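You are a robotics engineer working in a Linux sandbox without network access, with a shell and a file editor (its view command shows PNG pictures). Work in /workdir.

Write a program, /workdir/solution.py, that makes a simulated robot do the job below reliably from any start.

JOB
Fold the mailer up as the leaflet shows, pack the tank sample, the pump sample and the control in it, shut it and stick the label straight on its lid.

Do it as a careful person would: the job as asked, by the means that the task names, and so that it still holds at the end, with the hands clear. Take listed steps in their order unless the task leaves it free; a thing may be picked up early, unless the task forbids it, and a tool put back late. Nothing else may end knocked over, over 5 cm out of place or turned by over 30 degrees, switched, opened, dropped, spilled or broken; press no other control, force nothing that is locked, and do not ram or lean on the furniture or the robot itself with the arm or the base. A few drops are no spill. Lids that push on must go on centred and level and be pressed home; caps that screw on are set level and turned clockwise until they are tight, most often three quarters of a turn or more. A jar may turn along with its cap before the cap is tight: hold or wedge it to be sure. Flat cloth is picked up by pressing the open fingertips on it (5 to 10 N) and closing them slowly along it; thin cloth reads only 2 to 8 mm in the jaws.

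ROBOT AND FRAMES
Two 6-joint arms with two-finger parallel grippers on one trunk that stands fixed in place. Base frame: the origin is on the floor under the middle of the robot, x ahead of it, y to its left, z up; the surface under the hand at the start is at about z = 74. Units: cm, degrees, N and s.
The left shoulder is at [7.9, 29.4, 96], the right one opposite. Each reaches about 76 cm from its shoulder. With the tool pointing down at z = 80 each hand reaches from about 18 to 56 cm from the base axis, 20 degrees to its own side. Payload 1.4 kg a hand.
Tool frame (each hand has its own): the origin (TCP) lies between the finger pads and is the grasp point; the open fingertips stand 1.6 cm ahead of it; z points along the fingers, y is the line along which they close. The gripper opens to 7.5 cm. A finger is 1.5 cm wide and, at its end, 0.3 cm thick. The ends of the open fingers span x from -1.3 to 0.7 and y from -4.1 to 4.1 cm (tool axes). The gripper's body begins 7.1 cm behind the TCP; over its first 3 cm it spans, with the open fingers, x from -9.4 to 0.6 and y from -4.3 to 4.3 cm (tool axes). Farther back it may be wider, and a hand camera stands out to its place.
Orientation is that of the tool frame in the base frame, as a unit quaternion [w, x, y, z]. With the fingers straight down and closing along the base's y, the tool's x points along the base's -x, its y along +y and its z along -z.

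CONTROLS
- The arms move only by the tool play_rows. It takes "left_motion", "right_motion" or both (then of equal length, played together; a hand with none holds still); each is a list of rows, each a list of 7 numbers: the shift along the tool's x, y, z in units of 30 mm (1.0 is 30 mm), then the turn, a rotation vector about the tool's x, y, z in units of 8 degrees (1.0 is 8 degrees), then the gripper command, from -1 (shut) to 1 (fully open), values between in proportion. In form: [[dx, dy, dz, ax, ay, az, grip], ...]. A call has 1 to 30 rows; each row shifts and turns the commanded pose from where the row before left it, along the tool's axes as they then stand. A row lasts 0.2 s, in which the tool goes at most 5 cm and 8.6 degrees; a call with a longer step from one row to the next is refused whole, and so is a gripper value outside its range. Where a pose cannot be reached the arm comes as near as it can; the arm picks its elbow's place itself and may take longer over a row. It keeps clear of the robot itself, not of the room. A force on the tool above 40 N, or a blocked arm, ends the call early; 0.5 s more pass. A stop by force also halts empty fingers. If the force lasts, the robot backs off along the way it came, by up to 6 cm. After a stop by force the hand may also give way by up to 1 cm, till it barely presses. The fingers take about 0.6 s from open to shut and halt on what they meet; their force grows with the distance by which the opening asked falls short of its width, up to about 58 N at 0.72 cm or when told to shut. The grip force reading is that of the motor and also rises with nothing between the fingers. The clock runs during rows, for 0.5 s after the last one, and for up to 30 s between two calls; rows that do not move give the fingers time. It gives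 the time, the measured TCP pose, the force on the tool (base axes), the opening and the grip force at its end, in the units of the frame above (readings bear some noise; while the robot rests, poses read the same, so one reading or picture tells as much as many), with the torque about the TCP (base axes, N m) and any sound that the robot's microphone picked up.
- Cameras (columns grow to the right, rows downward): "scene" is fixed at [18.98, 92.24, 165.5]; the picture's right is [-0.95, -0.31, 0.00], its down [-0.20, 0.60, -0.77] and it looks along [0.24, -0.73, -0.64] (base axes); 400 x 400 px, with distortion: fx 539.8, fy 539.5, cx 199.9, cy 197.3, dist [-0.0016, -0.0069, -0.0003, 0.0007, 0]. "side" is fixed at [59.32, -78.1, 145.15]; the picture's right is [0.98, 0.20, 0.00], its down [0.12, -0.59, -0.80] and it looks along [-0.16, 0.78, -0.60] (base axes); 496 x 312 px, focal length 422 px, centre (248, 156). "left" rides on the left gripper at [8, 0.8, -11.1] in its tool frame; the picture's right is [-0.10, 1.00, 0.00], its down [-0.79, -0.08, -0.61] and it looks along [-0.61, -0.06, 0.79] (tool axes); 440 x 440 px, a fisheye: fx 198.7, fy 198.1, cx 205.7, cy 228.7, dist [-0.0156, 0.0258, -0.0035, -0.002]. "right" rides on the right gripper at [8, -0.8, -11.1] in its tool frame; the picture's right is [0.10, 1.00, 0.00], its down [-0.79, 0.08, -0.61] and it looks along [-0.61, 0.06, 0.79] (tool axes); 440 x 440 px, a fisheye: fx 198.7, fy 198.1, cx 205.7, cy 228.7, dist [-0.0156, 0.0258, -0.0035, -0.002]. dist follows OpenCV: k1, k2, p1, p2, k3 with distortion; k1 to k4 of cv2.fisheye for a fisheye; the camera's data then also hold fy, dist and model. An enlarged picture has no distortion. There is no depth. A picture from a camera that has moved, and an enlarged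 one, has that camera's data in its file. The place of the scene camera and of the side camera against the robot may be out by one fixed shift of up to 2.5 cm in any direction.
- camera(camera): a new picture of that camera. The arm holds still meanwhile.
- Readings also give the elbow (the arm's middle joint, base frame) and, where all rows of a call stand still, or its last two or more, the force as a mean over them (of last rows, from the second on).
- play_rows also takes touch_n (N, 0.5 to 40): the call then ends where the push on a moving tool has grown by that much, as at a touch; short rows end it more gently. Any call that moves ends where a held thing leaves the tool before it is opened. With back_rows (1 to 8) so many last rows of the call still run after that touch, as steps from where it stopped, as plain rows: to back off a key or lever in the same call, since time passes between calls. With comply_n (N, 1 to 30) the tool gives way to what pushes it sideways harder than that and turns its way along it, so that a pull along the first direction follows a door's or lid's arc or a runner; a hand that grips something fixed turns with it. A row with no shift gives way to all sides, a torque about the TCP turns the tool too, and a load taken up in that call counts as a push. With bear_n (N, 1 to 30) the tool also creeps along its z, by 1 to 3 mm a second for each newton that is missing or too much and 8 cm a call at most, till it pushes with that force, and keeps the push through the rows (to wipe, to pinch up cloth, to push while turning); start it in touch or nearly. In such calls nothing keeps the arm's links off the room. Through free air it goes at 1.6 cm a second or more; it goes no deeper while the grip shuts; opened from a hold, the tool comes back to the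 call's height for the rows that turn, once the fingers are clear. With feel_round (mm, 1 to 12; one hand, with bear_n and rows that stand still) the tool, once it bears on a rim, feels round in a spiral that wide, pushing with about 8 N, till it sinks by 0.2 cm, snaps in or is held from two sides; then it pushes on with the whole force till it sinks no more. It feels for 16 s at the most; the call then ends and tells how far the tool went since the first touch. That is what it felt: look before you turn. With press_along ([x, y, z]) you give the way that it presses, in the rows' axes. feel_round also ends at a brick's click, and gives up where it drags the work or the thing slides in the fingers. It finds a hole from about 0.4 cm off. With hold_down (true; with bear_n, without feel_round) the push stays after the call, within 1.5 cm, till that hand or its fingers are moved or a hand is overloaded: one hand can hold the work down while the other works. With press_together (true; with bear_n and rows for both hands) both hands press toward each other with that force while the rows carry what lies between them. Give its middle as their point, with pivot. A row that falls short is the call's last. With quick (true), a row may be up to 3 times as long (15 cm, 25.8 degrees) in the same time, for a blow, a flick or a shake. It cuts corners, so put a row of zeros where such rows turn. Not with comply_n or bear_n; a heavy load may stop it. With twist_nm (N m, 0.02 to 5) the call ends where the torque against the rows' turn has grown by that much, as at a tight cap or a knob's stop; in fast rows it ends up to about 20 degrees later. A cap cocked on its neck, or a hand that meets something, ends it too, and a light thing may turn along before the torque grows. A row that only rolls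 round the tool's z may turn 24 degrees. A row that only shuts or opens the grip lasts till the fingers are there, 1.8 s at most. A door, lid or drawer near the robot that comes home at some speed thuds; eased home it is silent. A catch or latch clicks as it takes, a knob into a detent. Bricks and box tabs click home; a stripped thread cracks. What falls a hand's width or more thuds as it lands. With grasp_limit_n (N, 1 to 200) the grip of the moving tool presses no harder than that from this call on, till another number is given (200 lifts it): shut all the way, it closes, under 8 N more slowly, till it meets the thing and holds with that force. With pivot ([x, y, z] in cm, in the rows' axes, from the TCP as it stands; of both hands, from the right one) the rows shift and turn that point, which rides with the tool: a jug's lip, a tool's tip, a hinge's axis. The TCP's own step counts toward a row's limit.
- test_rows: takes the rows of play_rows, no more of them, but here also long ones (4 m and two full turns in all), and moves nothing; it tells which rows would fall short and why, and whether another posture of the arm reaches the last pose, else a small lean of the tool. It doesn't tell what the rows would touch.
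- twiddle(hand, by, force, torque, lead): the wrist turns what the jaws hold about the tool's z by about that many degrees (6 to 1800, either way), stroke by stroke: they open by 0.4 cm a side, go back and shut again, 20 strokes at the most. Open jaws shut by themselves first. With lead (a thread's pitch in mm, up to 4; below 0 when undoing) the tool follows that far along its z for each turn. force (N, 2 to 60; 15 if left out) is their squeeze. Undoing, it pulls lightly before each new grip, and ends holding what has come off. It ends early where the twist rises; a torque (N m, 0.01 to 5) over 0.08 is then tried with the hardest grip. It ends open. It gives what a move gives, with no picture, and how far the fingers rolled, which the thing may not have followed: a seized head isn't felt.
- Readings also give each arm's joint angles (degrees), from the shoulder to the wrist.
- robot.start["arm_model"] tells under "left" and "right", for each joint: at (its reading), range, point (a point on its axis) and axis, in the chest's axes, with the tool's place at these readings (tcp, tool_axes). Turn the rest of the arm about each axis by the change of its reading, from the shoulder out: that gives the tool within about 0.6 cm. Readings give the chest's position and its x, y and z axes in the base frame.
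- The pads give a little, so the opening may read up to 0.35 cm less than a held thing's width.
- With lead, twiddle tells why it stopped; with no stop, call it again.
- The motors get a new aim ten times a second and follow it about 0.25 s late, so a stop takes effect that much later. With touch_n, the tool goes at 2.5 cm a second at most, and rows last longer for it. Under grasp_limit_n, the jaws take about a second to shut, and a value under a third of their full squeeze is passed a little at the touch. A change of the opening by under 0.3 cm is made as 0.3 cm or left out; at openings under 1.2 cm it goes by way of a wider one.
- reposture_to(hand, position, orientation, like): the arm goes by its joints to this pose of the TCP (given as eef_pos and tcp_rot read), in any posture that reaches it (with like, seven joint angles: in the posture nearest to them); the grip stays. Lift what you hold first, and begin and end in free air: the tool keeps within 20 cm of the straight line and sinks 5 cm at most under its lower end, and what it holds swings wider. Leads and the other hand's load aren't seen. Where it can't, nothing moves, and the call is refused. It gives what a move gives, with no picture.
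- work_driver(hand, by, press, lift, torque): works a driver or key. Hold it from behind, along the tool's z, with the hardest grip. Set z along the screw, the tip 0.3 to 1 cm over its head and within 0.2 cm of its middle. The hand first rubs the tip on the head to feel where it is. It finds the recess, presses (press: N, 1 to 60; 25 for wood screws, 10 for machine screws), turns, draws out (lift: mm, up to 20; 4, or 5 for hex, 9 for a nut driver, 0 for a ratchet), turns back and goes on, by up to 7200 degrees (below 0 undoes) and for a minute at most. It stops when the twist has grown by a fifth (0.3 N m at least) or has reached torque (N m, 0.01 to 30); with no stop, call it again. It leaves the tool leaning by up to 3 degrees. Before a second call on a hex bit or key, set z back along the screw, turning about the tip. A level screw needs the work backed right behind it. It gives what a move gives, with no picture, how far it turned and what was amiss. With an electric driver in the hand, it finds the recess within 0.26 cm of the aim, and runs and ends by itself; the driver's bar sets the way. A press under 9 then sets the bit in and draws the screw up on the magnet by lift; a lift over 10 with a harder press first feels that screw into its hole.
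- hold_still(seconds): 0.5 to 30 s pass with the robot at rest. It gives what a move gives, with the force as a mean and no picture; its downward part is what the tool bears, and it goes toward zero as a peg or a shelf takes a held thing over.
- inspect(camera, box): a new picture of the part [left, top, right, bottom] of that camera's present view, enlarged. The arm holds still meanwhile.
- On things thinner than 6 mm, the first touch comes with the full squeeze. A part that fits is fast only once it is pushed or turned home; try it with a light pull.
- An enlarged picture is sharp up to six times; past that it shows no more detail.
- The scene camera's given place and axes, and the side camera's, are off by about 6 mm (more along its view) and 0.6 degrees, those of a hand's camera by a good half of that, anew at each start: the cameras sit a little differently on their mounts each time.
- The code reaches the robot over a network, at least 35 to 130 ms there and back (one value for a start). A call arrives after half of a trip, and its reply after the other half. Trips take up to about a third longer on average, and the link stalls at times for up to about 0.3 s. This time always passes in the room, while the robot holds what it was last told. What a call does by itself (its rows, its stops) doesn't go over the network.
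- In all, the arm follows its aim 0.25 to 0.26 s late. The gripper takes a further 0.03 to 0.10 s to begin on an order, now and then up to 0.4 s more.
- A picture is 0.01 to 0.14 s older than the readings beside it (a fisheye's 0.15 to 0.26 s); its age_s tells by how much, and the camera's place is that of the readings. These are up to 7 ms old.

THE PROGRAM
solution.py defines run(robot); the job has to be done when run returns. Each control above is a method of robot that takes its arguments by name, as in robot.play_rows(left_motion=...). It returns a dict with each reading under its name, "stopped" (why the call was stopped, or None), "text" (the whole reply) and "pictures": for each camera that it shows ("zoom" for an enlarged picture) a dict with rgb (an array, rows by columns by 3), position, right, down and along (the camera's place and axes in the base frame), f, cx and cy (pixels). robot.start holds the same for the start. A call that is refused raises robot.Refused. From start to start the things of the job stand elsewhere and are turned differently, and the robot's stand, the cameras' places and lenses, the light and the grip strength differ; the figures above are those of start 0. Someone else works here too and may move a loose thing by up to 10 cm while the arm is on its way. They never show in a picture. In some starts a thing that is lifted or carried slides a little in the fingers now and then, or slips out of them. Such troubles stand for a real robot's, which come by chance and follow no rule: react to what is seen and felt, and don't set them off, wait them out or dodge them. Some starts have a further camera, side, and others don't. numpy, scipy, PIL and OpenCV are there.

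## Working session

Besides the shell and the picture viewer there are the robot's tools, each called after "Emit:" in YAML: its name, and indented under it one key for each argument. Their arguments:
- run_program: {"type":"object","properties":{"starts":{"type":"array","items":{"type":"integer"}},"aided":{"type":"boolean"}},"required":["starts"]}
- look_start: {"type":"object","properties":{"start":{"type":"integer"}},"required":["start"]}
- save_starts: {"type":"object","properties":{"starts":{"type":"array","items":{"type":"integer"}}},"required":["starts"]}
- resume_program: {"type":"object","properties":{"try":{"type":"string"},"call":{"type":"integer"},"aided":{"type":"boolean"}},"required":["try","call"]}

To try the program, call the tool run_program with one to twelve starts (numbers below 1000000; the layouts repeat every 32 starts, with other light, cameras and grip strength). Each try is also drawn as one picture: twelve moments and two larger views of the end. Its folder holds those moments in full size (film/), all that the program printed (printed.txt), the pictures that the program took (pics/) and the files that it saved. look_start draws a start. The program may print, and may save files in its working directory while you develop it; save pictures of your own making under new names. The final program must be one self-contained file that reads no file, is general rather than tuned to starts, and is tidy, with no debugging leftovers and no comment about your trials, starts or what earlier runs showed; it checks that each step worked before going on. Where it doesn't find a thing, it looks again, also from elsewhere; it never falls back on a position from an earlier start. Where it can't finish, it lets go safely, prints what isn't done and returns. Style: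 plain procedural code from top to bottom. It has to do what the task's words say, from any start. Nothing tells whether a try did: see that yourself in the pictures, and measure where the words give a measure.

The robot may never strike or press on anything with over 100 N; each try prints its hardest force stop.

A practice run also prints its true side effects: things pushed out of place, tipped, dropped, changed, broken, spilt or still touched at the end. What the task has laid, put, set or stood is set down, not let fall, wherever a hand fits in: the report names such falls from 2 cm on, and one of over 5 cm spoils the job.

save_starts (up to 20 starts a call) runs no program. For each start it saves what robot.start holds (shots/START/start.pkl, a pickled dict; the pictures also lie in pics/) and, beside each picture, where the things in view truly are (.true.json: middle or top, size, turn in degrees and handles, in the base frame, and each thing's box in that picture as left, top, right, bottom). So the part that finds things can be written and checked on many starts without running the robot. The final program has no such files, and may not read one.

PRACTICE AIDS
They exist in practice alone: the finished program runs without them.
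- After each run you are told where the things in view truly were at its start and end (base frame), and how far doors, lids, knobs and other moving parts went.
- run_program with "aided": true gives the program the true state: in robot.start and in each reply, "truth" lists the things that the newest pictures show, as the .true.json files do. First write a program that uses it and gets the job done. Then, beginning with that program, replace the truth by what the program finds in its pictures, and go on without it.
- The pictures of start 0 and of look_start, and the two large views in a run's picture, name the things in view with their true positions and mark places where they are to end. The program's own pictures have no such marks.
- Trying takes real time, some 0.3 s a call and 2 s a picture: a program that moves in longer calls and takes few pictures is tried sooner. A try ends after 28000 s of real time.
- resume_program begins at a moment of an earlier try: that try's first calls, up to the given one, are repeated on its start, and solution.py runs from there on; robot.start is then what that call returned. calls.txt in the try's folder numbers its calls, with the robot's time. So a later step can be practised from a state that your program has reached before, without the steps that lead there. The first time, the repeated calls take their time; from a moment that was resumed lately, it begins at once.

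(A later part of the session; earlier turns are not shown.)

```bash
cd /workdir; wc -l src/*.py; cat dev.py; cat ed.py
```

```text
   359 src/a_core.py
   278 src/b_cam.py
   132 src/c_survey.py
    71 src/d_mailer.py
   110 src/d_room.py
   154 src/d_sight.py
   144 src/d_things.py
   384 src/e_fold.py
   159 src/f_lid.py
   150 src/g_jars.py
   112 src/h_label.py
   143 src/i_plan.py
   200 src/z_run.py
  2396 total
# development helpers: loads the src files into this namespace
import glob,pickle,time,json,os,traceback
for _f in sorted(glob.glob('/workdir/src/*.py')): exec(compile(open(_f).read(),_f,'exec'))
np.set_printoptions(precision=2,suppress=True,linewidth=180,formatter={'float':lambda x:'%g'%round(x+0.0,2)})
TRUTH={};N=[0];RUN=os.path.basename(os.getcwd()).replace('start','');DEV={'step':0,'keep':True}
HEAVY=('cameras','bare','rooms','sights','arm','prying')
def _dump(name,heavy):
    os.makedirs('/workdir/st/'+RUN,exist_ok=True)
    pickle.dump(({k:v for k,v in K.items() if k!='robot' and (heavy or k not in HEAVY)},TRUTH,N[0],DEV['step']),open('/workdir/st/%s/%s.pkl'%(RUN,name),'wb'))
import builtins
def print(*a,**k):
    if DEV.get('quiet'):
        with open('log.txt','a') as f: builtins.print(*a,**k,file=f)
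        if str(a[0]).startswith(('TROUBLE','== end')): builtins.print(STEPS[min(DEV['step'],len(STEPS)-1)].__name__,*a,**k)
    else: builtins.print(*a,**k)
_call=call
def call(name,**a):
    if RUN[:3].isdigit(): _dump('c%03d'%N[0],False)
    r=_call(name,**a);N[0]+=1
    for t in r.get('truth',[]) or []: TRUTH[t['name']]=dict(t,n=N[0])
    if 'text' in r and name not in('camera','inspect'):
        ex=[l for l in r['text'].split('\n') if not (l.split(':')[0] in ('t','chest position','chest axes') or l.startswith(('left_','right_')) or 'joints allow' in l or l.startswith('stops so far'))]
        F={h:np.linalg.norm(r[h+'_wrist_force']) for h in HANDS if h+'_wrist_force' in r}
        if F and max(F.values())>30: ex.append('F %s'%np.round(list(F.values())))
        if ex: print('   !',N[0],' | '.join(ex)[:200])
    return r
def load(robot,run,n):
    """state of an earlier run at call n"""
    heavy=[pickle.load(open(f,'rb')) for f in sorted(glob.glob('/workdir/st/%s/s*.pkl'%run))]
    heavy=[h for h in heavy if h[2]<=n][-1]
    k,t,m,s=heavy if heavy[2]==n else pickle.load(open('/workdir/st/%s/c%03d.pkl'%(run,n),'rb'))
    K.clear();K.update(heavy[0]);K.update(k);K['robot']=robot;TRUTH.update(t);N[0]=m;DEV['step']=s
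    if abs(robot.start['t']-K['last']['t'])>2: print('STATE MISMATCH',robot.start['t'],K['last']['t'])
    _dump('s%03d'%N[0],True)
def truth_pose():
    t=TRUTH['mailer'];return vec(*t['centre'][:2],t['yaw'])
TN={'front':'front wall','back':'back wall','lid':'lid','tuck':'tuck flap'}
for _s in ('left','right'):
    TN.update({_s+' front ear':_s+' front ear',_s+' back ear':_s+' back ear',_s+' outer':_s+' outer wall',_s+' top':_s+' wall top',_s+' inner':_s+' inner wall',_s+' wing':_s+' lid wing'})
def short(n): return n.replace('right ','R').replace('left ','L').replace(' ear','E').replace('front','fr').replace('back','bk').replace(' ','')
def angles(doubts=()):
    if 'mailer' not in TRUTH: print('   #%d'%N[0],K['pose'],*['%s=%.0f'%(short(k),K['folds'][k]) for k in doubts]);return
    t=TRUTH['mailer'];last=max(x['n'] for x in TRUTH.values());d=K['pose']-truth_pose()-K.get('toff',0);d[2]=wrap(d[2])
    out=[]
    for k,v in TN.items():
        x=TRUTH.get('mailer '+v)
        if x is None: continue
        mine=K['folds'].get(k,0)
        if k in doubts or abs(x['now']-DEV.setdefault('shown',{}).get(k,0))>2.5:
            DEV.setdefault('shown',{})[k]=x['now']
            out.append('%s%s=%.0f%s'%('' if x['n']>=last-2 else '~',short(k),x['now'],'(%.0f)'%mine if k in doubts else ''))
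    q=K.pop('quality',(1,1,0))
    print('   #%d'%N[0],np.round(truth_pose(),1),'err',np.round(d,1),'q%d/%d'%(100*q[0],100*q[1]) if q[1]<0.75 else '','tilt %s'%t['tilt'] if t['tilt']>1.5 else '',*out)
_fb=fell_behind
def fell_behind(h):
    (a,A,_),(b,B,_)=K['command'][h],reading(h);r=_fb(h)
    if r: print('   #%d behind'%N[0],h,b-a,'%.1f'%angle_between(A,B))
    return r
_refit=refit
def refit(*h,others=(),**d):
    try: return _refit(*h,others=others,**d)
    finally: angles([k.replace('_',' ') for k in d]+[k for o in others for k in o])
def loadpic(f):
    f=f.replace('.png','').replace('.json',''); c=json.load(open(f+'.json'))
    c['rgb']=cv2.imread(f+'.png')[:,:,::-1].copy(); return c
def tip(h,f=0):
    p,R=where(h);o,M=frame_of(K['pose']);return M.T@(p+R@vec(0,f*width(h)/2,1.6)-o)
def sh(t,h,f=0):
    p,R=where(h);g,G=K['goal'][h];o,M=frame_of(K['pose'])
    print('#%d %s %s tip=%s lag=%s/%.1f F=%s w=%.2f/%.0fN'%(N[0],t,h[0],tip(h,f),M.T@(p-g),angle_between(R,G),np.round(M.T@K['last'][h+'_wrist_force']),width(h),K['last'][h+'_gripper_force']))
def st(t='',size=44,c='scene',at=None):
    look(c,place(0,2,6) if at is None else at,size);angles()
    print('   ',t,*['%s lag=%s/%.1f w=%.2f push=%s'%(h[0],np.round(-lag(h)[:3],1),np.degrees(np.linalg.norm(lag(h)[3:])),width(h),np.round(K['push'][h],1)) for h in HANDS if np.abs(K['push'][h]).max()>0 or np.linalg.norm(lag(h)[:3])>0.4 or width(h)<7])
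def tjar(name): return vec(*TRUTH[name]['centre'][:2])+K['toff'][:2] if name in TRUTH and 'toff' in K else None
_find_jar=find_jar
def find_jar(v,name,*a):
    s=_find_jar(v,name,*a);t=tjar(name)
    print('   #%d'%N[0],name,s,'' if t is None or s is None else 'err %s'%(s-t));return s
_find_label=find_label
def find_label(v,*a):
    s=_find_label(v,*a);t=TRUTH.get('label')
    print('   #%d'%N[0],'label',s,'' if t is None or s is None else 'err %s'%(s-vec(*t['centre'][:2],t['yaw'])-K['toff']));return s
_look=look
def look(c,at=None,size=46.0):
    v=_look(c,at,size)
    if K.get('pose') is not None and DEV['keep'] and RUN[:3].isdigit():
        pickle.dump(dict(view=v,truth=dict(TRUTH),n=N[0],toff=K.get('toff'),pose=K['pose'],folds=dict(K['folds']),jars=dict(K['jars']),label=K['label'],tools={h:(*where(h),width(h)) for h in HANDS}),open('/workdir/views/%s_%03d_%s.pkl'%(RUN,N[0],c),'wb'))
    return v
def attempt(action,*a):
    try: action(*a);return True
    except Trouble as e:
        print('TROUBLE',N[0],action.__name__,str(e)[:110]);back_off();return False
def steps(robot,upto=99,tries=1,resume=None):
    """run the steps from the start or from a saved state"""
    if resume is None:
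        begin(robot)
        for t in robot.start.get('truth',[]) or []: TRUTH[t['name']]=dict(t,n=0)
    elif resume: load(robot,*resume)
    t0=time.time()
    for k in range(DEV['step'],min(upto,len(STEPS))):
        DEV['step']=k;_dump('s%03d'%N[0],True);step=STEPS[k]
        print('== %d %s call %d t=%.0f wall=%.0f'%(k,step.__name__,N[0],K['last']['t'],time.time()-t0))
        for count in range(tries):
            K['again']=count>0 or DEV.pop('again',False)
            if attempt(step): break
        else:
            st('fail',30);return False
        if k==0 and 'mailer' in TRUTH:
            K['toff']=K['pose']-truth_pose();K['toff'][2]=wrap(K['toff'][2]);print('   toff',K['toff'],'misfits',np.round([s['misfit'] for s in K['sights']],1),list(K['cameras']))
        if k==1: print('  ',*['%s%s'%(a[0],b) for a,b in K['sites'].items()])
    DEV['step']=min(upto,len(STEPS));_dump('s%03d'%N[0],True)
    if upto>=len(STEPS): park(*HANDS)
    print('== end call %d t=%.0f wall=%.0f'%(N[0],K['last']['t'],time.time()-t0));return True
def sub(f,*pairs):
    f='/workdir/'+f if '/' in f or f in('dev.py','dry.py') else __import__('glob').glob('/workdir/src/'+f+'*')[0]
    s=open(f).read()
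    for a,b in zip(pairs[::2],pairs[1::2]):
        assert s.count(a)==1,(f,a,s.count(a))
        s=s.replace(a,b)
    open(f,'w').write(s)
def cut(f,start,end,new):
    """replace from start up to (not including) end"""
    f=__import__('glob').glob('/workdir/src/'+f+'*')[0];s=open(f).read()
    assert s.count(start)==1,(f,start,s.count(start))
    i=s.index(start);j=len(s) if end is None else s.index(end,i+1)
    open(f,'w').write(s[:i]+new+s[j:])
```

```bash
cd /workdir; cat src/a_core.py src/b_cam.py
```

```text
"""Fold a roll-end mailer, pack three sample jars in it, shut it and label it."""
import re

import cv2
import numpy as np
from scipy.ndimage import map_coordinates
from scipy.optimize import least_squares
from scipy.spatial.transform import Rotation

HANDS = ('left', 'right')
SIDE = {'left': 1, 'right': -1}
OTHER = {'left': 'right', 'right': 'left'}
TABLE = 74.0
UP = np.array([0.0, 0.0, 1.0])
JOINTS = [0, 1, 3, 4, 5, 6]
STIFFNESS = np.array([80, 80, 80, 17, 12, 12])
OPEN, SHUT = 7.5, 0.08

# All that the program knows: readings, commanded poses, calibration and the mailer's state.
K = {}


class Trouble(Exception):
    """A step that cannot be finished."""


def need(condition, complaint):
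    if not condition:
        raise Trouble(complaint)


# ---------------------------------------------------------------- geometry

def vec(*v):
    return np.array(v, float)


def unit(v):
    v = np.asarray(v, float)
    return v / np.linalg.norm(v)


def cross(a, b):
    return np.array([a[1] * b[2] - a[2] * b[1], a[2] * b[0] - a[0] * b[2], a[0] * b[1] - a[1] * b[0]])


def turn(v):
    """Rotation matrix of a rotation vector."""
    return cv2.Rodrigues(np.asarray(v, float))[0]


def spin(axis, degrees):
    return turn(unit(axis) * np.radians(degrees))


def rotvec(R):
    v = vec(R[2, 1] - R[1, 2], R[0, 2] - R[2, 0], R[1, 0] - R[0, 1]) / 2
    s, c = np.linalg.norm(v), (np.trace(R) - 1) / 2
    if c < -0.9:
        return Rotation.from_matrix(R).as_rotvec()
    return v if s < 1e-9 else v * np.arctan2(s, c) / s


def angle_between(A, B):
    return np.degrees(np.linalg.norm(rotvec(A.T @ B)))


def wrap(degrees):
    return (degrees + 180) % 360 - 180


def sin(degrees):
    return np.sin(np.radians(degrees))


def cos(degrees):
    return np.cos(np.radians(degrees))


def tan(degrees):
    return np.tan(np.radians(degrees))


def lerp(a, b, count):
    return [tuple(np.add(a, np.subtract(b, a) * k / count)) for k in range(1, count + 1)]


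def tool(fingers, camera_side):
    """Tool axes from the way the fingers point and the side that the hand camera is on."""
    z = unit(fingers)
    x = unit(np.asarray(camera_side, float) - z * np.dot(camera_side, z))
    return np.column_stack([x, cross(z, x), z])


# ---------------------------------------------------------------- arm model

def read_arm(model, chest):
    u, _, v = np.linalg.svd(np.array(model['tool_axes']).T)
    return dict(at=np.radians(model['at'])[JOINTS], range=np.radians(model['range'])[JOINTS],
                point=np.array(model['point'])[JOINTS] + chest, axis=[unit(model['axis'][j]) for j in JOINTS],
                tcp=np.array(model['tcp']) + chest, axes=u @ v)


def forward(hand, q):
    """Nominal tool pose for joint angles, with each joint's point and axis."""
    arm = K['arm'][hand]
    R, t = np.eye(3), np.zeros(3)
    points, axes = np.empty((6, 3)), np.empty((6, 3))
    for j in range(6):
        p, a = arm['point'][j], arm['axis'][j]
        points[j], axes[j] = R @ p + t, R @ a
        Q = turn(a * (q[j] - arm['at'][j]))
        t = t + R @ (p - Q @ p)
        R = R @ Q
    return R @ arm['tcp'] + t, R @ arm['axes'], points, axes


def inverse(hand, p, R, q):
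    """Joint angles for a nominal pose, and by how much (cm) they miss it."""
    limits = K['arm'][hand]['range']
    for _ in range(40):
        a, A, points, axes = forward(hand, q)
        error = np.r_[p - a, 15 * rotvec(R @ A.T)]
        if np.linalg.norm(error) < 0.02:
            break
        J = np.vstack([np.cross(axes, a - points).T, 15 * axes.T])
        pull = J.T @ error
        J[:, (q <= limits[:, 0]) & (pull < 0) | (q >= limits[:, 1]) & (pull > 0)] = 0
        step = np.linalg.solve(J.T @ J + (0.3 + 8 * np.linalg.norm(error)) * np.eye(6), J.T @ error)
        new = np.clip(q + step * min(1, 0.4 / np.abs(step).max()), limits[:, 0], limits[:, 1])
        if np.abs(new - q).max() < 1e-4:
            break
        q = new
    return q, np.linalg.norm(error)


# An arm's error: joint offsets, shift and turn of its mount, give of the joints under their
# own weight, shift and turn of the hand camera. These are the values to expect and their spread.
ERROR_MEAN = np.r_[np.zeros(6), 0, 0, 0, 0, -0.018, 0, np.radians([0, 0.05, 0.1, 0.3, 0.15, 0]), np.zeros(6)]
ERROR_SPREAD = np.r_[np.radians([0.6, 0.9, 1.2, 4.5, 2.5, 2.5]), 1.2, 0.6, 0.4, 0.006, 0.012, 0.004,
                     np.radians([0.001, 0.05, 0.15, 0.2, 0.2, 0.001]), 0.35, 0.35, 0.4, 0.006, 0.006, 0.006]


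def weight_torques(points, axes, p, R):
    masses = ((1.2, (points[1] + points[2]) / 2), (0.9, (points[2] + points[3]) / 2),
              (0.45, (points[3] + points[4]) / 2), (0.4, points[5]), (0.7, p + R @ vec(-4, 0, -10)))
    torques = np.zeros(6)
    for j in range(1, 6):
        arm = sum(m * (c - points[j]) for m, c in masses[j - 1:])
        torques[j] = 0.0981 * (arm[0] * axes[j][1] - arm[1] * axes[j][0])
    return torques


def true_pose(hand, p, R, q, error=None):
    """Where the tool truly is when it reads (p, R) at joint angles q."""
    e = K['error'][hand] if error is None else error
    a, A, points, axes = forward(hand, q)
    b, B, _, _ = forward(hand, q + e[:6] + e[12:18] * weight_torques(points, axes, a, A))
    mount, foot = turn(e[9:12]), K['arm'][hand]['point'][0]
    return foot + e[6:9] + mount @ (b + p - a - foot), mount @ B @ A.T @ R


def reading_for(hand, p, R, q):
    """The reading at which the tool truly is at (p, R), with its joint angles and their miss."""
    a, A, _, _ = forward(hand, q)
    for _ in range(4):
        b, B = true_pose(hand, a, A, q)
        if np.linalg.norm(p - b) + 0.25 * angle_between(B, R) < 0.03:
            return a, A, q, 0.0
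        a, A = a + p - b, R @ B.T @ A
        q, miss = inverse(hand, a, A, q)
    return a, A, q, miss


def reading(hand):
    r = K['last']
    w, x, y, z = r[hand + '_tcp_rot']
    return (np.array(r[hand + '_eef_pos'], float), Rotation.from_quat([x, y, z, w]).as_matrix(),
            np.radians(r[hand + '_joint angles'])[JOINTS])


def where(hand):
    return true_pose(hand, *reading(hand))


def width(hand):
    return K['last'][hand + '_width']


def posture(hand, p, R):
    """Joint angles at which the tool truly is at a pose, and by how much they miss it."""
    foot, best = K['arm'][hand]['point'][0], (None, np.inf)
    wrist = p + R @ vec(-4.4, 0, -24) - foot
    for pitch, roll in ((90, 0), (45, 60), (45, -60)):
        start = np.radians([-SIDE[hand] * np.degrees(np.arctan2(wrist[1], wrist[0])), 35, 100, 30, pitch, roll])
        if best[1] > 5:
            best = min(best, reading_for(hand, p, R, start)[2:], key=lambda found: found[1])
    return best


def slack(hand, p, R):
    """Degrees that the joints have left at a pose; below 0 if it is out of reach."""
    q, miss = posture(hand, p, R)
    if miss > 0.1:
        return -10 * miss
    limits = K['arm'][hand]['range']
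    room = np.degrees(np.minimum(q - limits[:, 0], limits[:, 1] - q))
    return (room - [0, 0, 12, 0, 8, 0]).min()


# ---------------------------------------------------------------- moving

def call(name, **arguments):
    reply = getattr(K['robot'], name)(**arguments)
    if 't' in reply:
        K['last'] = {key: value for key, value in reply.items() if key != 'pictures'}
    K['clicks'] += sum('click' in line for line in reply['text'].split('\n') if line.startswith('heard'))
    return reply


def begin(robot):
    start = robot.start
    K.clear()
    K.update(robot=robot, last=start, clicks=0, command={}, goal={}, push={}, trim={},
             contact={hand: vec(0, 0, 1.6) for hand in HANDS}, opening={hand: OPEN for hand in HANDS},
             arm={hand: read_arm(start['arm_model'][hand], np.array(start['chest position'])) for hand in HANDS},
             error={hand: ERROR_MEAN.copy() for hand in HANDS}, sights=[], tips={},
             pose=None, folds={}, jars={}, label=None, again=False, holder=None, load=None, way_down=[], packed=[])
    K['cameras'] = {name: hand_view(name, picture) if name in HANDS else view_of(picture) for name, picture in start['pictures'].items()}
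    K['fixed'] = {name: np.zeros(6) for name in K['cameras'] if name not in HANDS}
    for hand in HANDS:
        resume_from_reading(hand)


def resume_from_reading(hand):
    K['command'][hand] = reading(hand)
    K['goal'][hand] = where(hand)
    K['push'][hand], K['trim'][hand] = np.zeros(6), np.zeros(3)


def give(hand, q, push):
    """The shift and turn by which the soft arm has to be sent beyond a pose to push there with a force and a moment."""
    p, R, points, axes = forward(hand, q)
    bend = (np.cross(axes, p + R @ K['contact'][hand] - points) @ push[:3] / 100 + axes @ push[3:]) / STIFFNESS
    return np.r_[bend @ np.cross(axes, p - points), bend @ axes]


def play(paths, speed=4.0, turning=8.0, rest=0, push=None, carrying=False, **options):
    """Move hands together through equally many true poses (p, R, opening or None); speeds are per row.

    A hand's push (N), one for all poses or one for each, is built up on the way and stays. Returns whether all poses were reached."""
    hands = list(paths)
    rows, marks = {hand: [] for hand in hands}, {hand: [] for hand in hands}
    goal, command, opening = dict(K['goal']), dict(K['command']), dict(K['opening'])
    pushed = dict(K['push'])
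    pushes = {hand: (push or {}).get(hand, pushed[hand]) for hand in hands}

    def add_row(hand, p, R, force):
        a, A, q = command[hand]
        b, B, q, _ = reading_for(hand, p + K['trim'][hand], R, q)
        beyond = give(hand, q, force)
        shift, twist = A.T @ (b + beyond[:3] - a), np.degrees(rotvec(A.T @ turn(beyond[3:]) @ B))
        part = min(1, 4.95 / max(np.linalg.norm(shift), 1e-6), 8.55 / max(np.linalg.norm(twist), 1e-6))
        command[hand] = a + A @ shift * part, A @ turn(np.radians(twist) * part), q
        grip = float(np.clip(opening[hand] / OPEN * 2 - 1, -1, 1))
        rows[hand].append([*(shift * part / 3).tolist(), *(twist * part / 8).tolist(), grip])
        marks[hand].append((command[hand], (p, R), opening[hand], force))

    for k, stops in enumerate(zip(*paths.values())):
        count, push = 1, {hand: np.r_[force[k] if isinstance(force, list) else force, np.zeros(6)][:6] for hand, force in pushes.items()}
        for hand, (p, R, _) in zip(hands, stops):
            count = max(count, np.linalg.norm(p - goal[hand][0]) / speed, angle_between(goal[hand][1], R) / turning,
                        np.linalg.norm(push[hand] - pushed[hand]) / 5)
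        count = int(np.ceil(count - 1e-6))
        for hand, (p, R, wide) in zip(hands, stops):
            a, A = goal[hand]
            opening[hand] = opening[hand] if wide is None else wide
            for f in np.arange(1, count + 1) / count:
                K['trim'][hand] = K['trim'][hand] * np.exp(-np.linalg.norm(p - a) / count / 8)
                add_row(hand, a + (p - a) * f, A @ turn(rotvec(A.T @ R) * f), pushed[hand] + (push[hand] - pushed[hand]) * f)
            goal[hand], pushed[hand] = (p, R), push[hand]
    for hand in hands:
        rows[hand] += [[0.0] * 6 + rows[hand][-1][6:]] * rest
        marks[hand] += marks[hand][-1:] * rest
    done, total = 0, len(rows[hands[0]])
    while done < total:
        reply = call('play_rows', **{hand + '_motion': rows[hand][done:done + 30] for hand in hands}, **options)
        cut = bool(reply['stopped']) or 'out of reach' in reply['text']
        folded_away = re.search(r'stopped in row (\d+).*held thing left', reply['text']) if not carrying else None
        done = min(done + (int(folded_away[1]) if folded_away else 30), total)
        for hand in hands:
            K['command'][hand], K['goal'][hand], K['opening'][hand], K['push'][hand] = marks[hand][done - 1]
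            if cut and not folded_away:
                resume_from_reading(hand)
        for hand in HANDS if reply['stopped'] else hands if cut else ():
            realign(hand)
        if reply['stopped'] and not folded_away:
            raise Trouble(f"the {' and the '.join(hands)} hand was stopped ({reply['stopped']})")
        if cut and not folded_away:
            return False
    return True


def follow(hand, stops, push=None, **options):
    return play({hand: stops}, push=None if push is None else {hand: push}, **options)


def move(hand, p, R=None, opening=None, **options):
    return follow(hand, [(p, K['goal'][hand][1] if R is None else R, opening)], **options)


def shift(hand, by, **options):
    return move(hand, K['goal'][hand][0] + by, **options)


def set_jaws(hand, opening, rest=2, **options):
    return move(hand, K['goal'][hand][0], None, opening, rest=rest, **options)


def realign(hand):
    """After a stop only the robot knows the commanded pose. Set it anew, with the hand in free air."""
    p, R, _ = K['command'][hand]
    x, y, z, w = Rotation.from_matrix(R).as_quat().tolist()
    try:
        call('reposture_to', hand=hand, position=p.tolist(), orientation=[w, x, y, z], like=K['last'][hand + '_joint angles'])
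    except K['robot'].Refused:
        resume_from_reading(hand)


def fell_behind(hand):
    """The robot cuts a command short that would bring it too near itself. If it has, go on from where the free hand is."""
    (a, A, _), (b, B, _) = K['command'][hand], reading(hand)
    behind = not K['push'][hand].any() and (np.linalg.norm(a - b) > 1.0 or angle_between(A, B) > 2.0)
    if behind:
        resume_from_reading(hand)
        realign(hand)
    return behind


def settle(hand):
    """Take out what the joints' friction has left between a free hand and its goal, for the moves nearby."""
    miss = K['goal'][hand][0] - where(hand)[0]
    if np.linalg.norm(miss) < 0.8:
        K['trim'][hand] = K['trim'][hand] + miss


def lag(hand):
    """The shift and turn from where a hand is to its goal."""
    (p, R), (a, A) = K['goal'][hand], where(hand)
    return np.r_[p - a, rotvec(R @ A.T)]


def needed_push(hand, most):
    """The push that would bring a loaded hand to its goal, up to a force."""
    soft = np.column_stack([give(hand, K['command'][hand][2], load) for load in np.eye(6)])
    scale = vec(1, 1, 1, 0.05, 0.05, 0.05)
    A = soft * scale / scale[:, None]
    push = K['push'][hand] + scale * np.linalg.solve(A.T @ A + 1e-4 * np.eye(6), A.T @ (lag(hand) / scale))
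    return push * min(1, most / np.linalg.norm(push[:3]))


# ---------------------------------------------------------------- cameras

def view_of(picture):
    """A picture with its camera as a place and a matrix of the axes right, down and along."""
    u, _, v = np.linalg.svd(np.column_stack([picture['right'], picture['down'], picture['along']]))
    return dict(rgb=picture['rgb'], p=np.array(picture['position'], float), R=u @ v,
                f=vec(picture['f'], picture.get('fy', picture['f'])), c=vec(picture['cx'], picture['cy']) - 0.5,
                fisheye=picture['dist'] if picture.get('model') == 'fisheye' else None)


def project(view, points):
    X = (np.atleast_2d(points) - view['p']) @ view['R']
    if view['fisheye'] is None:
        return X[:, :2] / np.maximum(X[:, 2:], 1e-3) * view['f'] + view['c']
    k = view['fisheye']
    r = np.hypot(X[:, 0], X[:, 1]) + 1e-9
    t = np.minimum(np.arctan2(r, X[:, 2]), 1.45)
    s = t * t
    return X[:, :2] * (t * (1 + s * (k[0] + s * (k[1] + s * (k[2] + s * k[3])))) / r)[:, None] * view['f'] + view['c']


def rays(view, pixels):
    m = (np.atleast_2d(pixels) - view['c']) / view['f']
    r = np.linalg.norm(m, axis=1) + 1e-9
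    t = np.arctan(r)
    if view['fisheye'] is not None:
        k, t = view['fisheye'], r
        for _ in range(5):
            s = np.minimum(t * t, 2.1)
            t = r / (1 + s * (k[0] + s * (k[1] + s * (k[2] + s * k[3]))))
    return np.column_stack([m * (np.sin(t) / r)[:, None], np.cos(t)]) @ view['R'].T


def on_level(view, pixels, z):
    d = rays(view, pixels)
    return view['p'] + d * ((z - view['p'][2]) / np.minimum(d[:, 2], -1e-3))[:, None]


def in_picture(view, pixels):
    h, w = view['rgb'].shape[:2]
    inside = (pixels[:, 0] > 3) & (pixels[:, 0] < w - 4) & (pixels[:, 1] > 3) & (pixels[:, 1] < h - 4)
    if view['fisheye'] is not None:
        inside &= np.linalg.norm((pixels - view['c']) / view['f'], axis=1) < 1.07
    return inside


def nudged(view, x):
    """The view with its camera shifted by x[:3] and turned by x[3:]."""
    return dict(view, p=view['p'] + x[:3], R=turn(x[3:]) @ view['R'])


def hand_view(hand, picture):
    """A hand camera's picture with the readings and the camera's given place in the tool frame."""
    view = view_of(picture)
    p, R, q = reading(hand)
    view.update(hand=hand, reading=(p, R, q), width=width(hand), mount=(R.T @ (view['p'] - p), R.T @ view['R']))
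    return placed(view)


def placed(view, error=None):
    """A hand camera's view, put where the calibration says that the camera is."""
    e = K['error'][view['hand']] if error is None else error
    p, R = true_pose(view['hand'], *view['reading'], e)
    return dict(view, p=p + R @ (view['mount'][0] + e[18:21]), R=R @ turn(e[21:24]) @ view['mount'][1], tool=(p, R))


def aim_of(camera):
    """A camera as it now stands, with an old picture."""
    view = K['cameras'][camera]
    return with_arms(placed(dict(view, reading=reading(camera))) if camera in HANDS else nudged(view, K['fixed'][camera]))


def look(camera, at=None, size=46.0):
    """A new view. A fixed camera's view can be enlarged to so many cm round a point."""
    if camera in HANDS:
        return with_arms(hand_view(camera, call('camera', camera=camera)['pictures'][camera]))
    whole, box = aim_of(camera), (0, 0, 0, 0)
    if at is not None:
        u, half = project(whole, at)[0], size / 2 * whole['f'][0] / np.linalg.norm(at - whole['p'])
        box = np.clip(np.r_[u - half, u + half], 0, np.tile(whole['rgb'].shape[1::-1], 2)).astype(int).tolist()
    if min(box[2] - box[0], box[3] - box[1]) > 20:
        picture = call('inspect', camera=camera, box=box)['pictures']['zoom']
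    else:
        picture = call('camera', camera=camera)['pictures'][camera]
    return with_arms(nudged(view_of(picture), K['fixed'][camera]))


def with_arms(view):
    return dict(view, arms=np.vstack([arm_balls(hand, reading(hand)[2], width(hand), 1) for hand in HANDS]))


def share_shown(view, points):
    """The share of some points that is in a view's picture and not behind an arm."""
    sights, balls, radii = points - view['p'], view['arms'][:, :3] - view['p'], view['arms'][:, 3]
    distances, ball_distances = np.linalg.norm(sights, axis=1)[:, None], np.linalg.norm(balls, axis=1)
    along = sights / distances @ balls.T
    behind = (ball_distances ** 2 - along ** 2 < radii ** 2) & (along > 0) & (along < distances) & (ball_distances > radii + 2)
    return (in_picture(view, project(view, points)) & ~behind.any(1)).mean()


def fixed_views(at=None, size=46.0):
    return [look(camera, at, size) for camera in K['fixed']]


def showing(points):
    """The cameras that show a good part of some points, each with its share. A hand that pushes is too bent to measure with."""
    cameras = list(K['fixed']) + [hand for hand in HANDS if not K['push'][hand].any() and hand != K['holder']]
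    shares = {camera: share_shown(aim_of(camera), points) for camera in cameras}
    return {camera: share for camera, share in shares.items() if share > 0.25}


def views_of(points, margin=8.0):
    middle = (points.min(0) + points.max(0)) / 2
    return [look(camera, middle, 2 * np.linalg.norm(points - middle, axis=1).max() + margin) for camera in showing(points)]


def blueness(rgb):
    f = rgb.astype(np.float32)
    return cv2.GaussianBlur(f[..., 2] - f[..., 0], (0, 0), 0.6)


def sample(image, pixels):
    return map_coordinates(image, [pixels[..., 1], pixels[..., 0]], order=1, mode='nearest')


def find_steps(image, pixels, normals, reach):
    """The strongest fall of the image along each normal: its place, its height and the value before it."""
    s = np.arange(-reach - 3, reach + 3.01, 0.5)
    profile = sample(image, pixels[:, None] + s[None, :, None] * normals[:, None])
    fall, s = (profile[:, :-4] - profile[:, 4:])[:, 4:-4], s[6:-6]
    k = np.clip(np.argmax(fall * (1 - 0.3 * (s / reach) ** 2), 1), 1, len(s) - 2)
    i = np.arange(len(pixels))
    a, b, c = fall[i, k - 1], fall[i, k], fall[i, k + 1]
    offset = s[k] + 0.25 * np.clip((a - c) / np.minimum(a - 2 * b + c, -1e-3), -1, 1)
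    return pixels + offset[:, None] * normals, b, profile[i, k + 1]


def picture_normals(view, points, tangents, outward):
    """Pixels of edge points and the edges' normals in the picture, toward the side of `outward`."""
    u = project(view, points)
    t = project(view, points + 0.05 * tangents) - u
    n = np.column_stack([t[:, 1], -t[:, 0]]) / (np.linalg.norm(t, axis=1)[:, None] + 1e-9)
    return u, n * np.where(((project(view, points + 0.05 * outward) - u) * n).sum(1) < 0, -1, 1)[:, None]


# ---------------------------------------------------------------- the flat blank and calibration

# Half of the blank's outline, in runs, in the mailer's frame: x across, y toward the lid.
OUTLINE = [[(1.0, -10.87), (8.53, -10.87)],
           [(8.53, -10.7), (10.67, -10.53), (13.2, -9.07), (13.2, -5.78)],
           [(13.4, -5.25), (14.69, -5.25)], [(14.69, -4.85), (20.88, -4.53), (20.88, -1.0)],
           [(20.88, 1.0), (20.88, 4.53), (14.69, 4.85)], [(14.69, 5.25), (13.4, 5.25)],
           [(13.2, 5.78), (13.2, 9.07), (10.67, 10.53), (9.2, 10.65)],
           [(8.9, 11.45), (9.95, 12.1), (11.0, 13.1), (11.9, 14.25), (12.6, 15.35), (12.6, 18.41), (7.77, 20.2)],
           [(7.27, 20.9), (7.27, 23.7), (7.1, 24.55), (6.62, 25.28), (5.9, 25.76), (5.07, 25.93), (0.0, 25.93)]]
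CARD = 0.3


def blank_edges():
    points, normals = [], []
    for run_ in OUTLINE:
        for a, b in zip(np.array(run_[:-1]), np.array(run_[1:])):
            length = np.linalg.norm(b - a)
            d, count = (b - a) / length, max(1, int((length - 0.4) / 0.5))
            for f in (np.arange(count) + 0.5) / count:
                p = a + d * (0.2 + f * (length - 0.4))
                points += [(s * p[0], p[1], CARD) for s in (1, -1)]
                normals += [(s * d[1], -d[0], 0) for s in (1, -1)]
    return np.array(points), np.array(normals)


def frame_of(pose):
    """Origin and axes of something that lies on the table at (x, y, degrees)."""
    return vec(pose[0], pose[1], TABLE), spin(UP, pose[2])


def beside(pose, x, y, yaw=0.0):
    """A pose shifted along its own axes and turned."""
    return pose + np.r_[spin(UP, pose[2])[:2, :2] @ (x, y), yaw]


def fit_camera_to_blank(view, pose, reaches, tilt=0.2):
    """Move the camera till the blank's outline fits: the view, the fit's weight matrix and the edge points used."""
    origin, axes = frame_of(pose)
    points, normals = blank_edges()
    points, normals = origin + points @ axes.T, normals @ axes.T
    blue, bright = blueness(view['rgb']), view['rgb'].max(2).astype(np.float32)
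    x = np.zeros(6)
    for reach in reaches:
        u, n = picture_normals(nudged(view, x), points, np.cross(normals, UP), normals)
        found, fall, before = find_steps(blue, u, n, reach)
        good = (fall > np.maximum(10, 0.3 * before)) & (before > 15) & in_picture(view, found)
        good &= sample(bright, found + 3 * n) > 0.5 * sample(bright, found - 2.5 * n)
        fit = least_squares(lambda x: np.r_[((project(nudged(view, x), points[good]) - found[good]) * n[good]).sum(1),
                                            x[:3] / 4, x[3:] / tilt], x, loss='cauchy', f_scale=max(0.4, reach / 5))
        x = fit.x
    count = int((np.abs(fit.fun[:-6]) < 0.7).sum())
    return nudged(view, x), fit.jac.T @ fit.jac / 0.6 ** 2, count if count > 0.8 * good.sum() else 0


# A finger's outline as its own camera sees it, from the pad's plane outward.
FINGER = np.array([[0.7, 2.6, -5.6], [0.62, 0.73, -1.25], [0.62, 0.2, 1.55], [0.62, 0, 1.6], [-0.55, 0, 1.6], [-2.9, 0, -1.2]])
FINGER_BIAS = vec(0, 0.07, 0.13)


def fingertip_shift(views):
    """By how much the camera's given place is off, judged at the open fingertips in several pictures."""
    points, tangents, outward = [], [], []
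    for a, b, parts, side in ((0, 1, np.linspace(0.3, 0.9, 8), 1), (1, 2, np.linspace(0.15, 0.85, 8), 1),
                              (3, 4, np.linspace(0.35, 0.75, 3), -1), (4, 5, np.linspace(0.15, 0.9, 8), -1)):
        for f in parts:
            for s in (1, -1):
                points.append((FINGER[a] + (FINGER[b] - FINGER[a]) * f + vec(0, views[0]['width'] / 2, 0)) * (1, s, 1))
                tangents.append(unit(FINGER[b] - FINGER[a]) * (1, s, 1))
                outward.append(vec(0, s * side, 0))
    points, tangents, outward = np.array(points), np.array(tangents), np.array(outward)
    view = dict(views[0], p=views[0]['mount'][0], R=views[0]['mount'][1])
    dark = -cv2.GaussianBlur(np.mean([v['rgb'].max(2) for v in views], 0).astype(np.float32), (0, 0), 0.6)
    x = np.zeros(6)
    for reach in (9, 6, 3, 2):
        u, n = picture_normals(nudged(view, x), points, tangents, outward)
        found, fall, _ = find_steps(dark, u, n, reach)
        good = fall > 10
        fit = least_squares(lambda x: np.r_[((project(nudged(view, x), points[good]) - found[good]) * n[good]).sum(1),
                                            x[:3] * 0.7, x[3:] * 50], x, loss='cauchy', f_scale=max(0.4, reach / 4))
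        x = fit.x
    if (np.abs(fit.fun[:-6]) < 0.6).sum() < 0.6 * len(points):
        return None
    return x[:3] + cross(x[3:], vec(0, 0, 1.6) - view['p']) - FINGER_BIAS


def sight_blank(view, reaches):
    """Keep where a hand camera stands against the flat blank, for the calibration."""
    fitted, weight, count = fit_camera_to_blank(view, K['pose'], reaches)
    if count < 70:
        return False
    origin, axes = frame_of(K['pose'])
    spread = np.linalg.inv(weight) + np.diag([0.08 ** 2] * 3 + [0.0025 ** 2] * 3)
    K['sights'].append(dict(view=dict(view, rgb=None), p=axes.T @ (fitted['p'] - origin), R=axes.T @ fitted['R'],
                            weight=np.linalg.cholesky(np.linalg.inv(spread)).T))
    return True


def calibrate():
    """Fit both arms' errors and the blank's pose to all sightings."""
    x = np.r_[np.concatenate([(K['error'][hand] - ERROR_MEAN) / ERROR_SPREAD for hand in HANDS]), K['pose']]

    def sight_misfit(x, sight):
        k = 24 * HANDS.index(sight['view']['hand'])
        view = placed(sight['view'], ERROR_MEAN + ERROR_SPREAD * x[k:k + 24])
        origin, axes = frame_of(x[48:])
        return sight['weight'] @ np.r_[origin + axes @ sight['p'] - view['p'], rotvec(axes @ sight['R'] @ view['R'].T)]

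    for _ in range(3):
        rows, values = [np.eye(48, len(x))], [x[:48]]
        for k, hand in enumerate(HANDS):
            if K['tips'].get(hand) is not None:
                lever = vec(0, 0, 1.6) - K['cameras'][hand]['mount'][0]
                row = np.zeros((3, len(x)))
                row[:, 24 * k + 18:24 * k + 24] = np.hstack([np.eye(3), np.cross(np.eye(3), lever).T]) * ERROR_SPREAD[18:]
                rows.append(row / 0.06)
                values.append((row @ x - K['tips'][hand]) / 0.06)
        for sight in K['sights']:
            k = 24 * HANDS.index(sight['view']['hand'])
            value, row = sight_misfit(x, sight), np.zeros((6, len(x)))
            for i in [*range(k, k + 24), 48, 49, 50]:
                row[:, i] = (sight_misfit(x + 1e-3 * np.eye(1, len(x), i)[0], sight) - value) / 1e-3
            sight['misfit'] = np.linalg.norm(value)
            trust = 1.0 if len(K['sights']) < 5 else min(1, (5 / max(sight['misfit'], 1e-6)) ** 0.5)
            rows.append(row * trust)
            values.append(value * trust)
        x = x - np.linalg.lstsq(np.vstack(rows), np.concatenate(values), rcond=None)[0]
    for k, hand in enumerate(HANDS):
        K['error'][hand] = ERROR_MEAN + ERROR_SPREAD * x[24 * k:24 * k + 24]
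        K['goal'][hand] = true_pose(hand, *K['command'][hand])
    K['pose'] = x[48:]
```

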